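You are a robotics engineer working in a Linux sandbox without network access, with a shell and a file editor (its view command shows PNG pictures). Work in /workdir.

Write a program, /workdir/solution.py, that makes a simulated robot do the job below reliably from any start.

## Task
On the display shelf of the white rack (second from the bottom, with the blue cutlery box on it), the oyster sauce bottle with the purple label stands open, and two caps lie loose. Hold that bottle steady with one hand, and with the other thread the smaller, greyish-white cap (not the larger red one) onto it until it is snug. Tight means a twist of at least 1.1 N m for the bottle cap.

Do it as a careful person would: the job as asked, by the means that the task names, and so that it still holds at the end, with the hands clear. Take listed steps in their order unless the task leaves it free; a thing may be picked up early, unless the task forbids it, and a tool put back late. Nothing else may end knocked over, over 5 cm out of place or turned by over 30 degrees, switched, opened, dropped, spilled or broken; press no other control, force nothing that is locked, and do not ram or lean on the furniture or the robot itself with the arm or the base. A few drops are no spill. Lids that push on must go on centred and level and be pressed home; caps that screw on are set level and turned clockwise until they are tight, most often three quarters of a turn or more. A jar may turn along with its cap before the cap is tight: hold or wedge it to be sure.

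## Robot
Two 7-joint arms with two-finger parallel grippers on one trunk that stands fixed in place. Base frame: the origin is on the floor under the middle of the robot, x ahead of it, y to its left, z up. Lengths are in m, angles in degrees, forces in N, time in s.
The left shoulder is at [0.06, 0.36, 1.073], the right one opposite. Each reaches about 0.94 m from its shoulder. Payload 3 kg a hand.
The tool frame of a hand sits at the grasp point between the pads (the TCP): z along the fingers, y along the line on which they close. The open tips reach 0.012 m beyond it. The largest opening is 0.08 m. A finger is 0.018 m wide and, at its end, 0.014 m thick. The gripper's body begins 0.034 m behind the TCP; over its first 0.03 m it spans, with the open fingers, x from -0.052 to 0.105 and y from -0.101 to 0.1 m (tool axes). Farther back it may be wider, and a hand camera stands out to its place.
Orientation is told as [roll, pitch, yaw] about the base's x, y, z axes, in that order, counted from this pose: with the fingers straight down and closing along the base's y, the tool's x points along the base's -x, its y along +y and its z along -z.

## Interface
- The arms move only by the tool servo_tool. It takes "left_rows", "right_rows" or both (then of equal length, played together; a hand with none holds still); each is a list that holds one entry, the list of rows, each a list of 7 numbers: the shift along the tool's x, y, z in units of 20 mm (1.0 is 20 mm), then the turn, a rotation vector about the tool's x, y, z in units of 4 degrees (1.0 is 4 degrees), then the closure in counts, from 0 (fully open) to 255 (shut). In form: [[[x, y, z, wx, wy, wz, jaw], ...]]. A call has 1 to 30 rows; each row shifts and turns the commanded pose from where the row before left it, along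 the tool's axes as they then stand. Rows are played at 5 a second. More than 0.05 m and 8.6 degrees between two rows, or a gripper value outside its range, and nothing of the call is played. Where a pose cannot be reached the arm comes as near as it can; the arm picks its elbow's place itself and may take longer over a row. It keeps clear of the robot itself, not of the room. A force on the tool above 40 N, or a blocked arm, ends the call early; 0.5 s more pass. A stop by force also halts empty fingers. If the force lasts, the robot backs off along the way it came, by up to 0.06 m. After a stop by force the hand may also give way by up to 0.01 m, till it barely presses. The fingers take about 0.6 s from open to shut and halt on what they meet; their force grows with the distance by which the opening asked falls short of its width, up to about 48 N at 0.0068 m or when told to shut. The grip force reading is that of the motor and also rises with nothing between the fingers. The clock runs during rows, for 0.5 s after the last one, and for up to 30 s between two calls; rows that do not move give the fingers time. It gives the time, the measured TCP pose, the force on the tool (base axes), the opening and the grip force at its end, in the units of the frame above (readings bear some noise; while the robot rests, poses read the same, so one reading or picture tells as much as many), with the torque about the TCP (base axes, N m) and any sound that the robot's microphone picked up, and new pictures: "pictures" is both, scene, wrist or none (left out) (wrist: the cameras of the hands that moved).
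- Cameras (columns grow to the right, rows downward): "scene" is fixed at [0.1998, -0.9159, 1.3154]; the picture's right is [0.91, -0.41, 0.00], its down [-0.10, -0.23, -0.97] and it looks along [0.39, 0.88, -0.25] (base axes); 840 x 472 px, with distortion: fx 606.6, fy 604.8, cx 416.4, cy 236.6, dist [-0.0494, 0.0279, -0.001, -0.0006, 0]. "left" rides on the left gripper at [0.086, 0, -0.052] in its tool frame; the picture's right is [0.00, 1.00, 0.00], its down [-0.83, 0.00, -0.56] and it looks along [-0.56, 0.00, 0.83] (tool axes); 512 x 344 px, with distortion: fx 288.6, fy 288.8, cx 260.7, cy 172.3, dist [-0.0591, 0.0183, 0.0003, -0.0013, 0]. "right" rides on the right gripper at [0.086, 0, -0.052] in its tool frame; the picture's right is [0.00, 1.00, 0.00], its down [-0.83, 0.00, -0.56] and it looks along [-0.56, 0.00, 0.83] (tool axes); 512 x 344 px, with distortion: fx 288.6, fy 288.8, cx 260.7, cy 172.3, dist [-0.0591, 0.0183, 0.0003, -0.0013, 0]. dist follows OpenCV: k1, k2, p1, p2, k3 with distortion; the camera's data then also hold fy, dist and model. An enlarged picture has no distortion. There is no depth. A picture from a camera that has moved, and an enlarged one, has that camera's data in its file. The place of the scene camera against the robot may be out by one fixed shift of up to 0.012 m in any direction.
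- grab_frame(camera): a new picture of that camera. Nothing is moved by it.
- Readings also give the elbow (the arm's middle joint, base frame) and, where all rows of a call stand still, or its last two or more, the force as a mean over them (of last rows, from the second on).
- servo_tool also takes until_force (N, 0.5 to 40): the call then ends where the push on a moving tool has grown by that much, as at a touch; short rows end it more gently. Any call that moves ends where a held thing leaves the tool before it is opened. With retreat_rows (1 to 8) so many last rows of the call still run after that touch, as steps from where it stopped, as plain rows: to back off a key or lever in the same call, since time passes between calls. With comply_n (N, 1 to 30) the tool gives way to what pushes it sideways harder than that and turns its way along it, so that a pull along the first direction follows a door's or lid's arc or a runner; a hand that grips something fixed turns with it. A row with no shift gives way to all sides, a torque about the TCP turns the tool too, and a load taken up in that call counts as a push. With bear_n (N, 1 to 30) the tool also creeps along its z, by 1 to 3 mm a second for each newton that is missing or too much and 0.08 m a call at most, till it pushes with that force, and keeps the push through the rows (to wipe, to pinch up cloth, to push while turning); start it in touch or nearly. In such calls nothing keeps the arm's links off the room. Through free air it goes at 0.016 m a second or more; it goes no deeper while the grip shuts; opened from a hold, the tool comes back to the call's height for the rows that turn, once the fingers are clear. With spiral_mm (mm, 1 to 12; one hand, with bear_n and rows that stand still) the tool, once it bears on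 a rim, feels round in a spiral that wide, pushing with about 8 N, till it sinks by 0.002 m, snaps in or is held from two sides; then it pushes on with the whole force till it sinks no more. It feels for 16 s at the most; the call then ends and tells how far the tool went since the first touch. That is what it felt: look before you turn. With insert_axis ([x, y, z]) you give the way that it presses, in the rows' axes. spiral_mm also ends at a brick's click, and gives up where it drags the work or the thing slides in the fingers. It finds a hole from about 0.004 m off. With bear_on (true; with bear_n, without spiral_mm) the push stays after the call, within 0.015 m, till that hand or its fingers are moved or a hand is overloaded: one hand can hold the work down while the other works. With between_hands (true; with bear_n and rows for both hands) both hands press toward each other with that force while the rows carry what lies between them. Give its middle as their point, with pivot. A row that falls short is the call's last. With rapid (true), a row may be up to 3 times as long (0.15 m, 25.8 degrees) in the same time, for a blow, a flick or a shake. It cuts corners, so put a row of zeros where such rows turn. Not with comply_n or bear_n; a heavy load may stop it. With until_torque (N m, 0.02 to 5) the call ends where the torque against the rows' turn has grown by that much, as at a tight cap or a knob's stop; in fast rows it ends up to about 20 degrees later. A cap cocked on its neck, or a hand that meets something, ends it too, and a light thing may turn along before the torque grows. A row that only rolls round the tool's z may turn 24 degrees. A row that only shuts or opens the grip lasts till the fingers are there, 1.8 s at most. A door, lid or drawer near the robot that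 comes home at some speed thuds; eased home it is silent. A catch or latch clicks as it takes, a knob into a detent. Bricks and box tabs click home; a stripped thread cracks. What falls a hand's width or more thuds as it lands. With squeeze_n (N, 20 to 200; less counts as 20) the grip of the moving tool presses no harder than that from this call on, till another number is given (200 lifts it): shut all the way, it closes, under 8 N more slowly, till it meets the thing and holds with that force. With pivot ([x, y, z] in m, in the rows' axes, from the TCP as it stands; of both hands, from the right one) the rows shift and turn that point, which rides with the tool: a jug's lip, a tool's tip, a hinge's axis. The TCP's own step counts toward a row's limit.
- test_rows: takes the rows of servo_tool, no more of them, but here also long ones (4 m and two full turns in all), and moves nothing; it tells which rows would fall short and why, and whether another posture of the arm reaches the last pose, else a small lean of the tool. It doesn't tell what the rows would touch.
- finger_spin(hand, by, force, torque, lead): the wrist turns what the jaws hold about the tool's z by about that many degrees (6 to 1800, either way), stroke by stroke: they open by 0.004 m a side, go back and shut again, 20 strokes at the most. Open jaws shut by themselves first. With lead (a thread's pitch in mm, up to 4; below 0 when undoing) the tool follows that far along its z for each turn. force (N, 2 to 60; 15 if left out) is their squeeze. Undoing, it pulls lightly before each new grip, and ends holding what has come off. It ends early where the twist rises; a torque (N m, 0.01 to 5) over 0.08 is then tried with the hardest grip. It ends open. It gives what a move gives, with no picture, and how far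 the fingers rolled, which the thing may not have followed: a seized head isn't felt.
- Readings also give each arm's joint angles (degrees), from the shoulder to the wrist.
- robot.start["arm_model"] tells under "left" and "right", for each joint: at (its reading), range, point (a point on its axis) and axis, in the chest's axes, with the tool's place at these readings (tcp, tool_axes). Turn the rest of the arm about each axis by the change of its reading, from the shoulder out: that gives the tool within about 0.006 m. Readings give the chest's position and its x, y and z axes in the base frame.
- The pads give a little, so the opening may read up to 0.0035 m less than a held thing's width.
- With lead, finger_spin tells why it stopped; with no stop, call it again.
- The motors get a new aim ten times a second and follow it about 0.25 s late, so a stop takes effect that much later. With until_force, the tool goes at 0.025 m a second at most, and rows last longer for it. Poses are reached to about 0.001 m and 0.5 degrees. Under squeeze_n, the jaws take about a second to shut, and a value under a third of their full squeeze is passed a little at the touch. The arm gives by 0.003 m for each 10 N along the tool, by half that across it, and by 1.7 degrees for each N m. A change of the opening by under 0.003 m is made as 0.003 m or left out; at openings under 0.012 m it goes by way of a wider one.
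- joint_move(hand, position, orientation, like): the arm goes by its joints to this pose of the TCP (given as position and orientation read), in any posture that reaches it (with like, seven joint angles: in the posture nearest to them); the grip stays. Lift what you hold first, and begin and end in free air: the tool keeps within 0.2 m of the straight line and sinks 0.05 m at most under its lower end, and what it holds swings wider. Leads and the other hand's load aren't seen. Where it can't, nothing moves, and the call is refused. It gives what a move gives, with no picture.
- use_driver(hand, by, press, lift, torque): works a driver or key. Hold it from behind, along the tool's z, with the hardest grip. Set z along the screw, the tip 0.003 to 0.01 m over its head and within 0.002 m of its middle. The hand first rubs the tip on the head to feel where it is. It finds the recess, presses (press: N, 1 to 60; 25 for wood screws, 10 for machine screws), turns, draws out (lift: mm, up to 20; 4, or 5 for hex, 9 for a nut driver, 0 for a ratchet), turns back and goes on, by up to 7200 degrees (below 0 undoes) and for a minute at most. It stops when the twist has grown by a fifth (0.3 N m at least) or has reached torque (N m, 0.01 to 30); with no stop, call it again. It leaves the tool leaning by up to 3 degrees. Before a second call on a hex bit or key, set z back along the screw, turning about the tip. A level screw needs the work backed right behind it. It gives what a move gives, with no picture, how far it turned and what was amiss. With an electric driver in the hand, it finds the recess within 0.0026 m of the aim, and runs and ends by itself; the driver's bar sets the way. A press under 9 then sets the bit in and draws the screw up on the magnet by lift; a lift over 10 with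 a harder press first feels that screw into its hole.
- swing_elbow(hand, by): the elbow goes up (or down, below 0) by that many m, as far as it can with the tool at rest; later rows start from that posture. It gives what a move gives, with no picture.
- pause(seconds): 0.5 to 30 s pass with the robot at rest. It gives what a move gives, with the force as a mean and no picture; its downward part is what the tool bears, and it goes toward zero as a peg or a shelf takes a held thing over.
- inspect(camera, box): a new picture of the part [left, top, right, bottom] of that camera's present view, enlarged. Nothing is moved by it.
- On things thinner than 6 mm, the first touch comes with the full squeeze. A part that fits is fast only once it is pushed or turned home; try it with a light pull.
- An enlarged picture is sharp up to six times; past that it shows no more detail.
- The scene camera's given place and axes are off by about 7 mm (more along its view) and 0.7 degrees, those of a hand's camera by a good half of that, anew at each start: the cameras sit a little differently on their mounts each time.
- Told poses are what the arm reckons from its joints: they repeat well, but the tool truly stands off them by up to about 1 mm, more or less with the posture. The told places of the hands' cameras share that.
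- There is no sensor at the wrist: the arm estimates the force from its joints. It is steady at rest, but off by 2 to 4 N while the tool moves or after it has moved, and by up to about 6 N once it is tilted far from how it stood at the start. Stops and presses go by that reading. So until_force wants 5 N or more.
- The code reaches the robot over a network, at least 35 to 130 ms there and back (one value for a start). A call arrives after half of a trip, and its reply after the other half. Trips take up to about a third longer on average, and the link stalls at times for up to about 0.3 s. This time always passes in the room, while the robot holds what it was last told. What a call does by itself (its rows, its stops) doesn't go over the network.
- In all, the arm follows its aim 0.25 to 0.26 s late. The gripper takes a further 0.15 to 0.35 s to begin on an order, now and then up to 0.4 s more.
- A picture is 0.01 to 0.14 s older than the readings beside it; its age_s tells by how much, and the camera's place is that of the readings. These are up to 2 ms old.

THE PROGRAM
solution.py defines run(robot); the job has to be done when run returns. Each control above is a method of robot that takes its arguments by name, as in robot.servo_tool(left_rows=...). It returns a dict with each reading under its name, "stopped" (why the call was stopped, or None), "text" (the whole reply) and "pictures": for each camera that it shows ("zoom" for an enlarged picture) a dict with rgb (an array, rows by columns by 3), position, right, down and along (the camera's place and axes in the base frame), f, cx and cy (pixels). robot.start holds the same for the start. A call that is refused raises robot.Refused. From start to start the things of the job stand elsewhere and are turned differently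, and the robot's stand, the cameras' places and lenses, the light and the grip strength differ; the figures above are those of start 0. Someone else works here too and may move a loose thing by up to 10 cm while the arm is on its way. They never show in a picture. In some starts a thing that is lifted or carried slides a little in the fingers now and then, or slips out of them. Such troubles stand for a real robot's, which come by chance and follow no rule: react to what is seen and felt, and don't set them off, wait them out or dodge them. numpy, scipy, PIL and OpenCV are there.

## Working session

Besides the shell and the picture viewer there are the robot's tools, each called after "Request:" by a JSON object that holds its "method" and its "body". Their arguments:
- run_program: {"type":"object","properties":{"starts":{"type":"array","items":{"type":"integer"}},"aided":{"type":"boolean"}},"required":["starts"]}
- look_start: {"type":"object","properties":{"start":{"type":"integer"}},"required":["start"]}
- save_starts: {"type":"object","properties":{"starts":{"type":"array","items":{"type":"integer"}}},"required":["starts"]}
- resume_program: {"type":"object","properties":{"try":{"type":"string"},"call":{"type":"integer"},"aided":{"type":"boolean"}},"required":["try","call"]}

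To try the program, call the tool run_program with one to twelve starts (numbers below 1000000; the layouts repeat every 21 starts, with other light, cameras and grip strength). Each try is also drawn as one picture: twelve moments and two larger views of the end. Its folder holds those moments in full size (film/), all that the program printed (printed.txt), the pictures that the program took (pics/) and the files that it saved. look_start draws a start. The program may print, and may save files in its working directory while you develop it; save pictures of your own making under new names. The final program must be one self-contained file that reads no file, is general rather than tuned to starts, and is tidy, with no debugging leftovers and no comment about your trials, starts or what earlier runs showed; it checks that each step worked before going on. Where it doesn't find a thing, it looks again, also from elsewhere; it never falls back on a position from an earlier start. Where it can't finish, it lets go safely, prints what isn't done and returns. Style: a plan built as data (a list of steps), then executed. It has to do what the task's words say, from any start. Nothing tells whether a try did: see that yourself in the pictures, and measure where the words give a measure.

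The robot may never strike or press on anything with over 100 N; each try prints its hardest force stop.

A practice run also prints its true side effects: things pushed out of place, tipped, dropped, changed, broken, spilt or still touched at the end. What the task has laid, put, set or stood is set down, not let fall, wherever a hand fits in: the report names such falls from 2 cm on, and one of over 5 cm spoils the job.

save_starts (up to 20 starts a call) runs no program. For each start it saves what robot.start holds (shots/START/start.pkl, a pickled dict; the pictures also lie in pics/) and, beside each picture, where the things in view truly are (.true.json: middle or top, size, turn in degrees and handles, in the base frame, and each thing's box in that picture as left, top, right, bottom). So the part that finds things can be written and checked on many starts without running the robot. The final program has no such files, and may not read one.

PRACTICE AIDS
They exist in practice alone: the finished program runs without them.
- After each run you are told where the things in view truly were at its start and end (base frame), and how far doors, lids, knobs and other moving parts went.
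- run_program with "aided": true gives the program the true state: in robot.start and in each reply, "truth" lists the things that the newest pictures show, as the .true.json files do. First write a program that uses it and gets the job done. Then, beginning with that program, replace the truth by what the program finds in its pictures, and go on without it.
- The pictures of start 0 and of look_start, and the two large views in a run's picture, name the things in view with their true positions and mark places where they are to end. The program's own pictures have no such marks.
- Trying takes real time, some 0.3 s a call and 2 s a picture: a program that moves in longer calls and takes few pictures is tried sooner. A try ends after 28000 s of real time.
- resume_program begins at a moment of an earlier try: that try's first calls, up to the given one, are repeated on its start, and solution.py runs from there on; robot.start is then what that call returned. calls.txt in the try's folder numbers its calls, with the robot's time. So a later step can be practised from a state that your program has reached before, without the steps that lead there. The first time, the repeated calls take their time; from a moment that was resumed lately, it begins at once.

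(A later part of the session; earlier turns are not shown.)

View /workdir/dev/m.png

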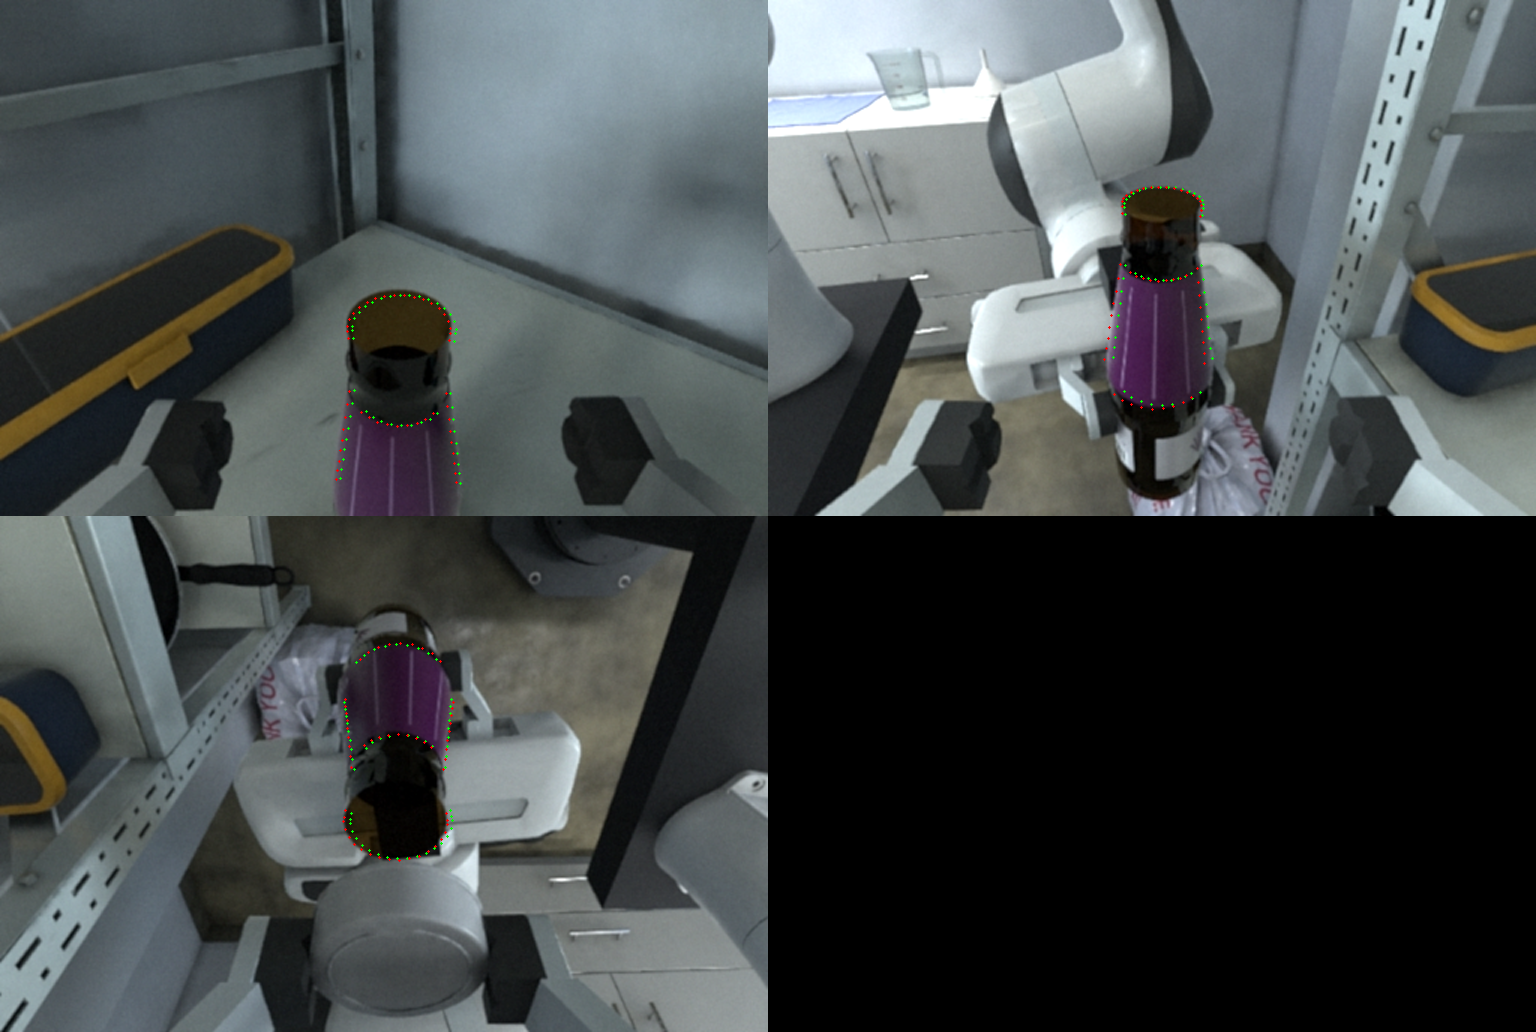

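```bash
cd /workdir; for r in 010 011 012 013; do echo == $r; sed -n '/^def run/,$p' runs/${r}_start5/solution.py | cut -c1-220; cut -c1-215 runs/${r}_start5/printed.txt | head -42; done
```

```text
== 010
def run(robot):
    D=Dev(robot,5); H=D.H; P=D.P; A,B='right','left'; bench=np.array([.45,.101,.839])
    def st(tag):
        D.show(tag,A); D.text(); D.show('   B',B); D.pic(A,tag)
    p,r=H.pose(A)
    H.move(A,[(p-.008*UP,r)],step=.004); st('near')
    H.move(A,[(p-.03*UP,r)],step=.002,until_force=6); st('touch')
    H.rest(A,3); st('rest')
    D.zoom('scene',bench+.19*UP,.05)
    H.rest(A,5,bear_n=6); st('bear')
    for k in range(4):
        H.play(A,[[0,0,0,0,0,-2.5]]*3 if k==0 else [[0,0,0,0,0,2.5]]*4,bear_n=6,until_torque=.3); st('turn%d'%k)
    H.call('finger_spin',hand=A,by=720,force=20,torque=1.3,lead=3); st('spin')
    D.zoom('scene',bench+.19*UP,.05)
near [0.45   0.1011 1.0367] [0.0, 0.1, 90.0] gap 0.0375 grip 18.0 F [ 3.1 -0.3  2. ] T [0.09, 0.49, 0.24] None 
   >> right joints allow a turn about the tool's z of: [150.0, -200.0]
   B [0.4495 0.103  0.8995] [-64.7, -90.0, -19.0] gap 0.052 grip 45.1 F [-1.7  1.5 -1.8] T [-0.32, -0.12, -0.18] None 
  [near] t=72 bottle ([0.449, 0.101, 0.929], 85.0, 1) cap ([0.451, 0.1, 1.029], -7.0, 0)
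touch [0.4501 0.1014 1.0229] [0.2, 0.0, 90.1] gap 0.0375 grip 18.1 F [ 1.   1.7 -0.3] T [-0.06, 0.37, -0.03] stopped in row 10 (right hand): the force on the tool changed by as much as was asked; the commanded pose 
   >> right joints allow a turn about the tool's z of: [150.0, -200.0] | stopped in row 10 (right hand): the force on the tool changed by as much as was asked; the commanded pose now lies on the row's line, as far a
   B [0.4499 0.1033 0.8977] [-5.1, -90.0, -78.6] gap 0.052 grip 44.8 F [-0.5  0.4 -0.4] T [-0.26, -0.14, -0.26] stopped in row 10 (right hand): the force on the tool changed by as much as was asked; the commanded po
  [touch] t=75 bottle ([0.45, 0.101, 0.927], 85.0, 0) cap ([0.45, 0.1, 1.016], -7.0, 0)
rest [0.4501 0.1015 1.0228] [0.3, 0.0, 90.1] gap 0.0375 grip 17.8 F [ 1.4  2.3 -2. ] T [-0.02, 0.43, -0.01] None 
   >> right joints allow a turn about the tool's z of: [150.0, -200.0]
   B [0.4499 0.1035 0.8976] [-0.3, -90.0, -83.4] gap 0.052 grip 45.3 F [-0.9 -0.1 -0.4] T [-0.21, -0.26, -0.24] None 
  [rest] t=76 bottle ([0.45, 0.101, 0.927], 85.0, 0) cap ([0.45, 0.1, 1.016], -7.0, 0)
bear [0.4504 0.102  1.0212] [0.3, -0.1, 90.1] gap 0.0375 grip 17.7 F [-0.7  0.5  9.1] T [-0.05, 0.44, 0.13] None 
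   >> right joints allow a turn about the tool's z of: [150.0, -200.0]
   B [0.4501 0.1035 0.8961] [-43.6, -90.0, -40.0] gap 0.052 grip 44.8 F [ 0.5  1.  -6.8] T [-0.25, -0.07, -0.05] None 
  [bear] t=78 bottle ([0.45, 0.101, 0.926], 85.0, 0) cap ([0.451, 0.101, 1.014], -7.0, 0)
turn0 [0.4502 0.1024 1.0215] [-0.4, -0.1, 96.1] gap 0.0375 grip 17.8 F [-0.2 -0.4 -1.5] T [-0.11, 0.34, 0.05] stopped in row 3 (right hand): the torque grew by the amount asked; the commanded pose is now the measure
   >> right joints allow a turn about the tool's z of: [160.0, -190.0] | stopped in row 3 (right hand): the torque grew by the amount asked; the commanded pose is now the measured one
   B [0.4509 0.1037 0.8965] [74.9, -89.6, -158.2] gap 0.052 grip 44.6 F [-1.3  0.7 -1.2] T [-0.33, -0.24, -0.02] stopped in row 3 (right hand): the torque grew by the amount asked; the commanded pose is now the meas
  [turn0] t=79 bottle ([0.45, 0.1, 0.927], 87.0, 1) cap ([0.45, 0.099, 1.015], -10.0, 1)
turn1 [0.4507 0.1018 1.0198] [-0.2, -0.7, 56.2] gap 0.0375 grip 17.7 F [3.6 0.2 5.6] T [-0.32, 0.25, 0.01] None 
   >> right joints allow a turn about the tool's z of: [120.0, -230.0]
   B [0.4499 0.1035 0.8952] [78.2, -89.3, -161.5] gap 0.052 grip 44.4 F [-4.4  1.2 -4.9] T [-0.23, -0.37, -0.02] None 
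  [turn1] t=80 bottle ([0.449, 0.101, 0.925], 87.0, 1) cap ([0.449, 0.1, 1.013], -50.0, 1)
turn2 [0.4519 0.1019 1.0189] [-0.2, -0.6, 16.7] gap 0.0375 grip 17.3 F [ 4.4 -1.7  6.3] T [-0.35, 0.09, 0.09] None 
   >> right joints allow a turn about the tool's z of: [80.0, -270.0]
   B [0.4496 0.1044 0.8951] [80.5, -89.5, -164.0] gap 0.052 grip 44.2 F [-5.7  4.  -4.1] T [-0.15, -0.22, -0.27] None 
  [turn2] t=82 bottle ([0.449, 0.101, 0.925], 87.0, 0) cap ([0.449, 0.102, 1.012], -90.0, 0)
turn3 [0.4515 0.1011 1.019 ] [0.0, -0.7, 8.8] gap 0.0373 grip 16.6 F [ 2.1  0.2 -0.9] T [-0.05, 0.31, -0.43] stopped in row 3 (right hand): the torque grew by the amount asked; the commanded pose is now the measured
   >> right joints allow a turn about the tool's z of: [70.0, -280.0] | stopped in row 3 (right hand): the torque grew by the amount asked; the commanded pose is now the measured one
   B [0.4494 0.1038 0.8947] [86.9, -89.2, -170.2] gap 0.052 grip 44.1 F [-1.8  0.6 -1.3] T [-0.19, -0.06, 0.17] stopped in row 3 (right hand): the torque grew by the amount asked; the commanded pose is now the measu
  [turn3] t=83 bottle ([0.449, 0.101, 0.925], 87.0, 1) cap ([0.448, 0.101, 1.012], -94.0, 1)
spin [0.4533 0.0971 1.0162] [-0.4, 0.8, 126.4] gap 0.0 grip 34.9 F [1.5 2.2 0.4] T [-0.38, 0.21, 0.02] the grip shut on nothing 
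   >> fingers rolled: 104.0 | strokes: 2 | stopped: the grip shut on nothing
   B [0.4491 0.1039 0.8942] [78.5, -89.3, -162.6] gap 0.0513 grip 41.2 F [-3.   1.3 -1.9] T [-0.35, -0.11, -0.06] the grip shut on nothing 
  [spin] t=113 bottle ([0.447, 0.107, 0.926], 87.0, 13) cap ([0.443, 0.126, 1.011], -100.0, 13)
== 011
def run(robot):
    D=Dev(robot,5); H=D.H; P=D.P; A,B='right','left'; bench=np.array([.45,.101,.839])
    D.line('start',A,B)
    H.shut(A,200); D.line('hard',A,B)
    for k in range(24):
        H.play(A,[[0,0,0,0,0,2.5 if k<7 else 1]]+[[0]*6]*2,bear_n=4); D.sound(); D.line('t%d'%k,A,B)
        if abs(H.now[A+'_torque'][2])>1.6: break
start  [0.4499 0.1014 1.0228] o [0.3, 0.0, 90.1] gap 0.0375 F [ 1.   1.9 -1. ] Tz -0.01 / -0.29 Bz 0.8976 | b ([0.45, 0.101, 0.927], 85.0, 0) c ([0.45, 0.1, 1.016], -7.0, 0)
hard   [0.4495 0.1014 1.023 ] o [0.1, 0.0, 90.1] gap 0.0373 F [ 1.4  2.7 -2.3] Tz 0.05 / -0.05 Bz 0.8977 | b ([0.45, 0.101, 0.927], 85.0, 0) c ([0.45, 0.1, 1.016], -7.0, 0)
t0     [0.4499 0.1015 1.0218] o [0.2, -0.1, 79.9] gap 0.0373 F [-2.3  0.7  6.2] Tz -0.04 / -0.02 Bz 0.8966 | b ([0.45, 0.101, 0.926], 85.0, 0) c ([0.45, 0.101, 1.014], -17.0, 0)
t1     [0.4499 0.1015 1.0221] o [0.4, 0.0, 69.9] gap 0.0373 F [0.2 0.7 4. ] Tz -0.06 / -0.07 Bz 0.8970 | b ([0.45, 0.101, 0.927], 85.0, 0) c ([0.45, 0.101, 1.015], -27.0, 0)
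t2     [0.4503 0.1016 1.0219] o [0.5, 0.0, 60.0] gap 0.0373 F [0.2 2.5 2.9] Tz -0.01 / -0.05 Bz 0.8969 | b ([0.45, 0.101, 0.927], 85.0, 0) c ([0.45, 0.101, 1.014], -37.0, 0)
t3     [0.45   0.1019 1.0216] o [0.5, -0.2, 50.1] gap 0.0373 F [0.4 1.8 3.2] Tz -0.02 / 0.05 Bz 0.8967 | b ([0.449, 0.101, 0.926], 85.0, 0) c ([0.449, 0.101, 1.014], -47.0, 1)
t4     [0.4502 0.1016 1.0216] o [0.7, -0.4, 40.0] gap 0.0373 F [1.  2.8 3.8] Tz -0.13 / 0.08 Bz 0.8968 | b ([0.449, 0.1, 0.926], 85.0, 1) c ([0.449, 0.101, 1.014], -56.0, 1)
t5     [0.4505 0.1026 1.0213] o [0.6, -0.3, 29.9] gap 0.0373 F [0.1 3.2 3.5] Tz 0.03 / 0.05 Bz 0.8968 | b ([0.449, 0.101, 0.926], 85.0, 1) c ([0.45, 0.102, 1.014], -66.0, 1)
t6     [0.4506 0.1026 1.021 ] o [0.6, -0.5, 19.8] gap 0.0375 F [1.  3.2 5.1] Tz -0.06 / 0.18 Bz 0.8965 | b ([0.449, 0.101, 0.926], 85.0, 1) c ([0.45, 0.103, 1.014], -76.0, 1)
t7     [0.4505 0.1025 1.0213] o [0.7, -0.6, 16.1] gap 0.0375 F [0.7 2.2 3.1] Tz -0.04 / 0.07 Bz 0.8969 | b ([0.449, 0.1, 0.927], 85.0, 1) c ([0.449, 0.102, 1.014], -80.0, 2)
t8     [0.4503 0.1023 1.0211] o [0.8, -0.7, 11.9] gap 0.0375 F [1.6 3.6 4.4] Tz 0.01 / 0.11 Bz 0.8968 | b ([0.449, 0.1, 0.926], 85.0, 1) c ([0.449, 0.102, 1.014], -84.0, 2)
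t9     [0.4507 0.1028 1.0208] o [0.7, -0.5, 8.3] gap 0.0375 F [1.6 2.8 3.8] Tz 0.13 / -0.11 Bz 0.8965 | b ([0.449, 0.1, 0.926], 85.0, 2) c ([0.45, 0.103, 1.013], -88.0, 2)
t10    [0.4504 0.1027 1.0208] o [0.7, -0.7, 4.3] gap 0.0373 F [1.4 4.3 3.6] Tz 0.21 / -0.24 Bz 0.8965 | b ([0.449, 0.1, 0.926], 85.0, 2) c ([0.449, 0.103, 1.013], -93.0, 2)
t11    [0.451  0.1027 1.0206] o [0.6, -0.5, 0.8] gap 0.0373 F [1.7 4.1 5.4] Tz 0.48 / -0.37 Bz 0.8963 | b ([0.449, 0.101, 0.926], 85.0, 1) c ([0.45, 0.103, 1.013], -97.0, 2)
t12    [0.4506 0.1024 1.0207] o [0.7, -0.6, -2.7] gap 0.0373 F [1.8 4.3 4.7] Tz 0.58 / -0.53 Bz 0.8965 | b ([0.449, 0.101, 0.926], 84.0, 1) c ([0.449, 0.103, 1.013], -101.0, 2)
t13    [0.4506 0.1022 1.021 ] o [0.6, -0.7, -6.6] gap 0.0373 F [1.2 3.1 3.7] Tz 0.75 / -0.77 Bz 0.8968 | b ([0.449, 0.101, 0.927], 84.0, 1) c ([0.45, 0.103, 1.014], -104.0, 2)
t14    [0.4508 0.1021 1.0208] o [0.3, -0.8, -10.8] gap 0.0373 F [1.1 1.7 5.1] Tz 0.80 / -0.81 Bz 0.8966 | b ([0.449, 0.1, 0.926], 81.0, 2) c ([0.45, 0.103, 1.014], -108.0, 2)
t15    [0.4509 0.1017 1.0212] o [0.5, -0.7, -15.0] gap 0.0373 F [3.4 2.9 3.8] Tz 0.63 / -0.68 Bz 0.8967 | b ([0.449, 0.1, 0.927], 77.0, 2) c ([0.45, 0.102, 1.014], -112.0, 2)
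t16    [0.4511 0.102  1.021 ] o [0.4, -0.5, -18.5] gap 0.0373 F [ 2.5 -0.3  4. ] Tz 0.89 / -0.89 Bz 0.8964 | b ([0.449, 0.101, 0.927], 75.0, 2) c ([0.45, 0.103, 1.014], -115.0, 2)
t17    [0.4511 0.1016 1.0212] o [0.4, -0.3, -22.2] gap 0.0375 F [1.6 0.6 3.9] Tz 1.18 / -1.09 Bz 0.8967 | b ([0.449, 0.101, 0.927], 75.0, 1) c ([0.45, 0.103, 1.014], -118.0, 1)
t18    [0.4509 0.1016 1.0211] o [0.3, -0.2, -26.3] gap 0.0375 F [ 1.7 -0.1  4.1] Tz 0.78 / -1.04 Bz 0.8968 | b ([0.449, 0.101, 0.927], 75.0, 1) c ([0.45, 0.103, 1.014], -118.0, 1)
t19    [0.4509 0.1012 1.021 ] o [0.0, -0.4, -30.8] gap 0.0375 F [0.5 1.1 3.1] Tz 0.61 / -0.89 Bz 0.8969 | b ([0.449, 0.101, 0.927], 75.0, 1) c ([0.45, 0.102, 1.014], -117.0, 1)
t20    [0.4503 0.1011 1.0203] o [0.2, -0.5, -35.1] gap 0.0373 F [ 2.3 -0.1  3.6] Tz 0.68 / -0.79 Bz 0.8964 | b ([0.449, 0.101, 0.927], 75.0, 1) c ([0.45, 0.102, 1.014], -117.0, 1)
t21    [0.4508 0.1012 1.0205] o [0.2, -0.4, -38.6] gap 0.037 F [ 2.7 -1.8  4.8] Tz 0.86 / -1.04 Bz 0.8967 | b ([0.449, 0.101, 0.927], 75.0, 1) c ([0.45, 0.103, 1.014], -118.0, 1)
t22    [0.4502 0.1009 1.0205] o [0.4, -0.5, -42.3] gap 0.037 F [ 2.6 -2.1  3.1] Tz 0.99 / -1.05 Bz 0.8968 | b ([0.449, 0.101, 0.927], 75.0, 1) c ([0.449, 0.103, 1.014], -119.0, 1)
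t23    [0.4503 0.101  1.0204] o [0.4, -0.4, -46.1] gap 0.037 F [ 2.2 -1.8  4.1] Tz 1.10 / -1.34 Bz 0.8967 | b ([0.449, 0.101, 0.927], 74.0, 1) c ([0.45, 0.103, 1.014], -123.0, 1)
== 012
def run(robot):
    D=Dev(robot,5); H=D.H; P=D.P; A,B='right','left'; bench=np.array([.45,.101,.839])
    D.pic(A,'s'); D.line('start',A,B)
    H.play(A,[[0,0,0,0,0,2.5]]*7+[[0]*6]*2,bear_n=4); D.line('70',A,B)
    H.open(A,.05); H.rest(A,3); D.line('open',A,B)
    c=np.array(truth(H,'bottle cap')['centre']); p,r=H.pose(A)
    H.move(A,[(c+[0.0003,0.0007,.003],aimed(bearing(r[:,0])+90,90))],swing=8); H.rest(A,2); D.line('back',A,B)
    H.shut(A,200); D.line('hard',A,B)
    for k in range(30):
        H.play(A,[[0,0,0,0,0,1]]+[[0]*6]*2); D.sound(); D.line('t%d'%k,A,B)
        if abs(H.now[A+'_torque'][2])>1.9: break
  [s] t=76 bottle ([0.45, 0.101, 0.927], 85.0, 0) cap ([0.45, 0.1, 1.016], -7.0, 0)
start  [0.4499 0.1015 1.023 ] o [0.3, 0.0, 90.1] gap 0.0375 F [ 1.   1.9 -1. ] Tz -0.01 / -0.29 Bz 0.8976 | b ([0.45, 0.101, 0.927], 85.0, 0) c ([0.45, 0.1, 1.016], -7.0, 0)
70     [0.451  0.1008 1.0212] o [0.1, -0.4, 19.7] gap 0.0375 F [3.3 0.3 4.2] Tz -0.04 / -0.03 Bz 0.8967 | b ([0.449, 0.101, 0.927], 85.0, 0) c ([0.45, 0.101, 1.014], -77.0, 0)
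open   [0.45   0.101  1.0185] o [-0.1, 0.1, 20.2] gap 0.0497 F [2.5 0.2 0.2] Tz -0.06 / -0.17 Bz 0.8972 | b ([0.45, 0.101, 0.927], 85.0, 0) c ([0.45, 0.101, 1.014], -77.0, 0)
back   [0.4506 0.1017 1.018 ] o [0.1, -0.2, 109.8] gap 0.0497 F [ 1.9 -0.3  0.1] Tz -0.05 / -0.11 Bz 0.8972 | b ([0.45, 0.101, 0.927], 85.0, 0) c ([0.45, 0.101, 1.014], -77.0, 0)
hard   [0.45   0.1017 1.0181] o [-0.1, -0.3, 109.9] gap 0.0375 F [ 0.7 -0.6  1.8] Tz 0.01 / -0.15 Bz 0.8972 | b ([0.45, 0.101, 0.927], 85.0, 1) c ([0.451, 0.101, 1.015], -78.0, 1)
t0     [0.4501 0.1018 1.018 ] o [0.0, -0.3, 106.3] gap 0.0375 F [1.5 1.1 2. ] Tz -0.04 / -0.11 Bz 0.8971 | b ([0.45, 0.101, 0.927], 85.0, 1) c ([0.451, 0.101, 1.014], -81.0, 1)
t1     [0.4502 0.1017 1.0181] o [0.0, -0.2, 102.2] gap 0.0375 F [2.  1.8 1.2] Tz 0.06 / -0.10 Bz 0.8972 | b ([0.45, 0.101, 0.927], 85.0, 1) c ([0.451, 0.101, 1.015], -85.0, 1)
t2     [0.4503 0.1017 1.0179] o [0.0, -0.2, 98.4] gap 0.0375 F [0.6 0.7 1.1] Tz 0.16 / -0.33 Bz 0.8971 | b ([0.45, 0.101, 0.927], 85.0, 1) c ([0.451, 0.101, 1.014], -89.0, 1)
t3     [0.4502 0.1016 1.018 ] o [-0.1, -0.1, 94.6] gap 0.0375 F [-0.2  1.3 -1.1] Tz 0.15 / -0.48 Bz 0.8972 | b ([0.45, 0.101, 0.927], 85.0, 1) c ([0.451, 0.101, 1.014], -93.0, 1)
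t4     [0.4502 0.1017 1.018 ] o [-0.1, 0.0, 90.9] gap 0.0375 F [ 1.1  1.1 -0.6] Tz 0.56 / -0.53 Bz 0.8972 | b ([0.449, 0.101, 0.927], 85.0, 1) c ([0.451, 0.101, 1.014], -96.0, 1)
t5     [0.4503 0.1017 1.0179] o [-0.1, 0.1, 87.3] gap 0.0375 F [ 0.2  0.8 -0.3] Tz 0.57 / -0.70 Bz 0.8977 | b ([0.449, 0.101, 0.927], 84.0, 1) c ([0.451, 0.101, 1.014], -100.0, 1)
t6     [0.4502 0.1018 1.0178] o [-0.1, 0.2, 83.2] gap 0.0375 F [1.  1.2 1. ] Tz 0.55 / -0.91 Bz 0.8976 | b ([0.449, 0.101, 0.927], 84.0, 1) c ([0.45, 0.101, 1.014], -104.0, 1)
t7     [0.4501 0.1022 1.0179] o [-0.2, -0.1, 79.2] gap 0.0373 F [ 2.8  1.8 -0.9] Tz 0.64 / -0.81 Bz 0.8975 | b ([0.449, 0.101, 0.927], 84.0, 1) c ([0.45, 0.101, 1.014], -105.0, 1)
t8     [0.4501 0.1024 1.018 ] o [-0.2, -0.2, 75.2] gap 0.037 F [ 2.  -0.4  0.2] Tz 0.80 / -0.77 Bz 0.8975 | b ([0.449, 0.1, 0.927], 83.0, 0) c ([0.45, 0.1, 1.014], -106.0, 0)
t9     [0.4506 0.1021 1.0181] o [-0.2, -0.3, 71.2] gap 0.037 F [0.9 1.2 0.6] Tz 0.74 / -0.66 Bz 0.8972 | b ([0.449, 0.1, 0.927], 80.0, 0) c ([0.45, 0.1, 1.015], -109.0, 0)
t10    [0.4507 0.1016 1.0183] o [-0.1, -0.3, 66.8] gap 0.037 F [0.  1.  1.8] Tz 0.47 / -0.57 Bz 0.8972 | b ([0.449, 0.1, 0.928], 76.0, 0) c ([0.45, 0.099, 1.015], -113.0, 0)
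t11    [0.4508 0.1017 1.0183] o [-0.1, -0.3, 63.9] gap 0.037 F [0.  0.6 1.4] Tz 0.81 / -0.98 Bz 0.8972 | b ([0.449, 0.1, 0.928], 75.0, 0) c ([0.45, 0.099, 1.015], -116.0, 0)
t12    [0.4508 0.1021 1.0183] o [-0.3, -0.2, 60.0] gap 0.037 F [1.8 0.1 0.8] Tz 0.94 / -1.18 Bz 0.8970 | b ([0.449, 0.1, 0.928], 74.0, 0) c ([0.449, 0.1, 1.015], -120.0, 0)
t13    [0.4509 0.1021 1.0182] o [-0.2, -0.2, 56.2] gap 0.037 F [1.7 0.1 1.9] Tz 1.14 / -1.20 Bz 0.8970 | b ([0.449, 0.1, 0.928], 74.0, 0) c ([0.449, 0.1, 1.015], -122.0, 0)
t14    [0.4511 0.1017 1.0181] o [-0.1, -0.2, 52.1] gap 0.037 F [2.9 0.6 1.3] Tz 1.13 / -1.20 Bz 0.8970 | b ([0.449, 0.1, 0.928], 74.0, 0) c ([0.449, 0.1, 1.015], -126.0, 0)
t15    [0.4511 0.1017 1.0181] o [0.0, -0.1, 47.7] gap 0.0375 F [ 2.3 -1.3  3.4] Tz 1.19 / -1.09 Bz 0.8970 | b ([0.449, 0.1, 0.928], 74.0, 0) c ([0.449, 0.1, 1.015], -126.0, 0)
t16    [0.4511 0.102  1.0182] o [-0.1, -0.1, 43.5] gap 0.0375 F [ 3.5 -1.6  1.7] Tz 0.90 / -0.96 Bz 0.8971 | b ([0.449, 0.1, 0.928], 74.0, 0) c ([0.448, 0.1, 1.015], -126.0, 0)
t17    [0.451  0.1019 1.0182] o [-0.2, -0.1, 39.5] gap 0.0375 F [ 2.9 -1.7  1.9] Tz 0.74 / -0.89 Bz 0.8971 | b ([0.449, 0.1, 0.928], 75.0, 0) c ([0.449, 0.1, 1.015], -125.0, 0)
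t18    [0.4508 0.1017 1.0182] o [0.0, -0.1, 35.1] gap 0.0375 F [ 3.8 -0.5  2.9] Tz 0.78 / -0.72 Bz 0.8971 | b ([0.449, 0.1, 0.928], 75.0, 0) c ([0.449, 0.1, 1.015], -125.0, 0)
t19    [0.4507 0.102  1.0181] o [0.1, -0.1, 31.1] gap 0.037 F [2.8 0.1 0.8] Tz 0.60 / -0.42 Bz 0.8971 | b ([0.449, 0.101, 0.928], 75.0, 0) c ([0.449, 0.101, 1.015], -125.0, 0)
t20    [0.4508 0.1022 1.0181] o [-0.1, -0.2, 27.8] gap 0.037 F [ 2.  -1.5  3. ] Tz 0.88 / -0.86 Bz 0.8971 | b ([0.449, 0.101, 0.928], 74.0, 0) c ([0.449, 0.101, 1.015], -126.0, 0)
t21    [0.4508 0.102  1.0183] o [-0.1, -0.3, 24.3] gap 0.037 F [ 3.4 -0.1  1.4] Tz 1.11 / -1.25 Bz 0.8972 | b ([0.449, 0.1, 0.928], 74.0, 1) c ([0.449, 0.101, 1.015], -128.0, 1)
t22    [0.4505 0.1017 1.0182] o [0.0, -0.3, 19.9] gap 0.0375 F [ 3.9 -0.9  2.5] Tz 1.14 / -1.10 Bz 0.8971 | b ([0.449, 0.1, 0.928], 74.0, 1) c ([0.449, 0.101, 1.015], -127.0, 1)
t23    [0.4507 0.1014 1.0184] o [0.1, -0.4, 15.2] gap 0.0375 F [3.3 0.3 4.2] Tz 0.69 / -0.90 Bz 0.8970 | b ([0.449, 0.1, 0.928], 69.0, 1) c ([0.449, 0.101, 1.015], -132.0, 1)
t24    [0.4504 0.1017 1.0186] o [0.1, -0.1, 11.9] gap 0.0375 F [ 2.  -1.8  3. ] Tz 0.84 / -1.15 Bz 0.8971 | b ([0.449, 0.1, 0.928], 68.0, 1) c ([0.449, 0.102, 1.015], -134.0, 1)
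t25    [0.4498 0.1021 1.0186] o [0.1, -0.2, 7.6] gap 0.0375 F [ 1.1 -2.   2.3] Tz 0.94 / -1.15 Bz 0.8970 | b ([0.449, 0.101, 0.928], 68.0, 1) c ([0.45, 0.102, 1.015], -133.0, 1)
t26    [0.4495 0.1025 1.0186] o [-0.1, -0.1, 3.4] gap 0.0375 F [-0.5 -2.9  2.3] Tz 0.79 / -0.89 Bz 0.8970 | b ([0.45, 0.101, 0.928], 68.0, 1) c ([0.451, 0.103, 1.015], -133.0, 1)
t27    [0.4494 0.1023 1.0186] o [-0.2, 0.0, -0.6] gap 0.0373 F [-1.5 -1.1  3.1] Tz 0.69 / -0.95 Bz 0.8968 | b ([0.45, 0.101, 0.928], 68.0, 1) c ([0.452, 0.102, 1.015], -133.0, 1)
t28    [0.4491 0.1021 1.0186] o [-0.1, -0.1, -4.3] gap 0.037 F [-1.1  0.5  2.3] Tz 0.84 / -0.90 Bz 0.8967 | b ([0.45, 0.101, 0.928], 67.0, 2) c ([0.452, 0.102, 1.015], -134.0, 2)
t29    [0.4493 0.102  1.0185] o [0.0, -0.3, -8.2] gap 0.0373 F [-1.  -1.2  3.1] Tz 1.13 / -1.13 Bz 0.8967 | b ([0.45, 0.101, 0.928], 67.0, 1) c ([0.452, 0.102, 1.015], -135.0, 1)
== 013
def run(robot):
    D=Dev(robot,5); H=D.H; P=D.P; A,B='right','left'; bench=np.array([.45,.101,.839])
    D.pic(A,'s'); D.line('start',A,B)
    for k in range(2):
        H.play(A,[[0,0,0,0,0,2]]*6); D.sound(); D.line('m%d'%k,A,B)
    for k in range(2):
        H.play(A,[[0,0,0,0,0,6]]*2); D.sound(); D.line('f%d'%k,A,B)
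    for k in range(2):
        try: H.play(A,[[0,0,0,0,0,6.4]]*2,rapid=True); D.sound(); D.line('r%d'%k,A,B)
        except robot.Refused as e: print(e)
  [s] t=87 bottle ([0.45, 0.101, 0.927], 85.0, 1) cap ([0.451, 0.101, 1.015], -78.0, 1)
start  [0.4501 0.1014 1.018 ] o [-0.1, -0.3, 109.9] gap 0.0375 F [ 0.7 -0.6  1.8] Tz 0.01 / -0.15 Bz 0.8973 | b ([0.45, 0.101, 0.927], 85.0, 1) c ([0.451, 0.101, 1.015], -78.0, 1)
m0     [0.4509 0.1021 1.0187] o [-0.1, -0.2, 63.6] gap 0.0373 F [3.3 1.3 2.6] Tz 0.93 / -0.99 Bz 0.8968 | b ([0.449, 0.1, 0.928], 75.0, 0) c ([0.449, 0.1, 1.015], -117.0, 0)
m1     [0.4528 0.1014 1.0191] o [0.2, -0.4, 15.6] gap 0.037 F [4.9 0.1 4. ] Tz 1.01 / -1.06 Bz 0.8965 | b ([0.447, 0.101, 0.928], 65.0, 1) c ([0.446, 0.1, 1.015], -136.0, 1)
f0     [0.454  0.1006 1.0199] o [-0.5, -0.2, -34.2] gap 0.0329 F [ 9.4 -3.   4.3] Tz 0.20 / -0.41 Bz 0.8963 | b ([0.446, 0.103, 0.928], 62.0, 6) c ([0.44, 0.11, 1.014], -138.0, 6)
   >> stopped in row 2 (right hand): the held thing left the tool; the commanded pose is now the measured one
f1     [0.451  0.1011 1.0175] o [0.2, 0.0, -63.5] gap 0.0 F [ 4.   0.5 -1. ] Tz 0.07 / -0.24 Bz 0.8980 | b ([0.448, 0.108, 0.929], 66.0, 15) c ([0.443, 0.13, 1.013], -134.0, 15)
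   >> right hand out of reach, approached as far as the arm can: row 2 (row 2: the arm would meet the other arm; short by 0.0 m and 5.0 degrees)
r0     [0.4504 0.1015 1.0181] o [0.3, 0.3, -109.2] gap 0.0 F [ 0.9 -0.2 -0.3] Tz -0.03 / -0.35 Bz 0.8969 | b ([0.448, 0.11, 0.927], 66.0, 17) c ([0.444, 0.134, 1.011], -134.0, 17)
   >> right hand out of reach, approached as far as the arm can: row 1 (row 1: joint 7 at its end (1 is at the shoulder); short by 0.0 m and 26.0 degrees)
r1     [0.4507 0.101  1.018 ] o [0.2, 0.2, -109.3] gap 0.0 F [ 1.1  0.2 -0.2] Tz -0.03 / -0.28 Bz 0.8972 | b ([0.448, 0.109, 0.928], 66.0, 17) c ([0.444, 0.134, 1.011], -134.0, 17)
```

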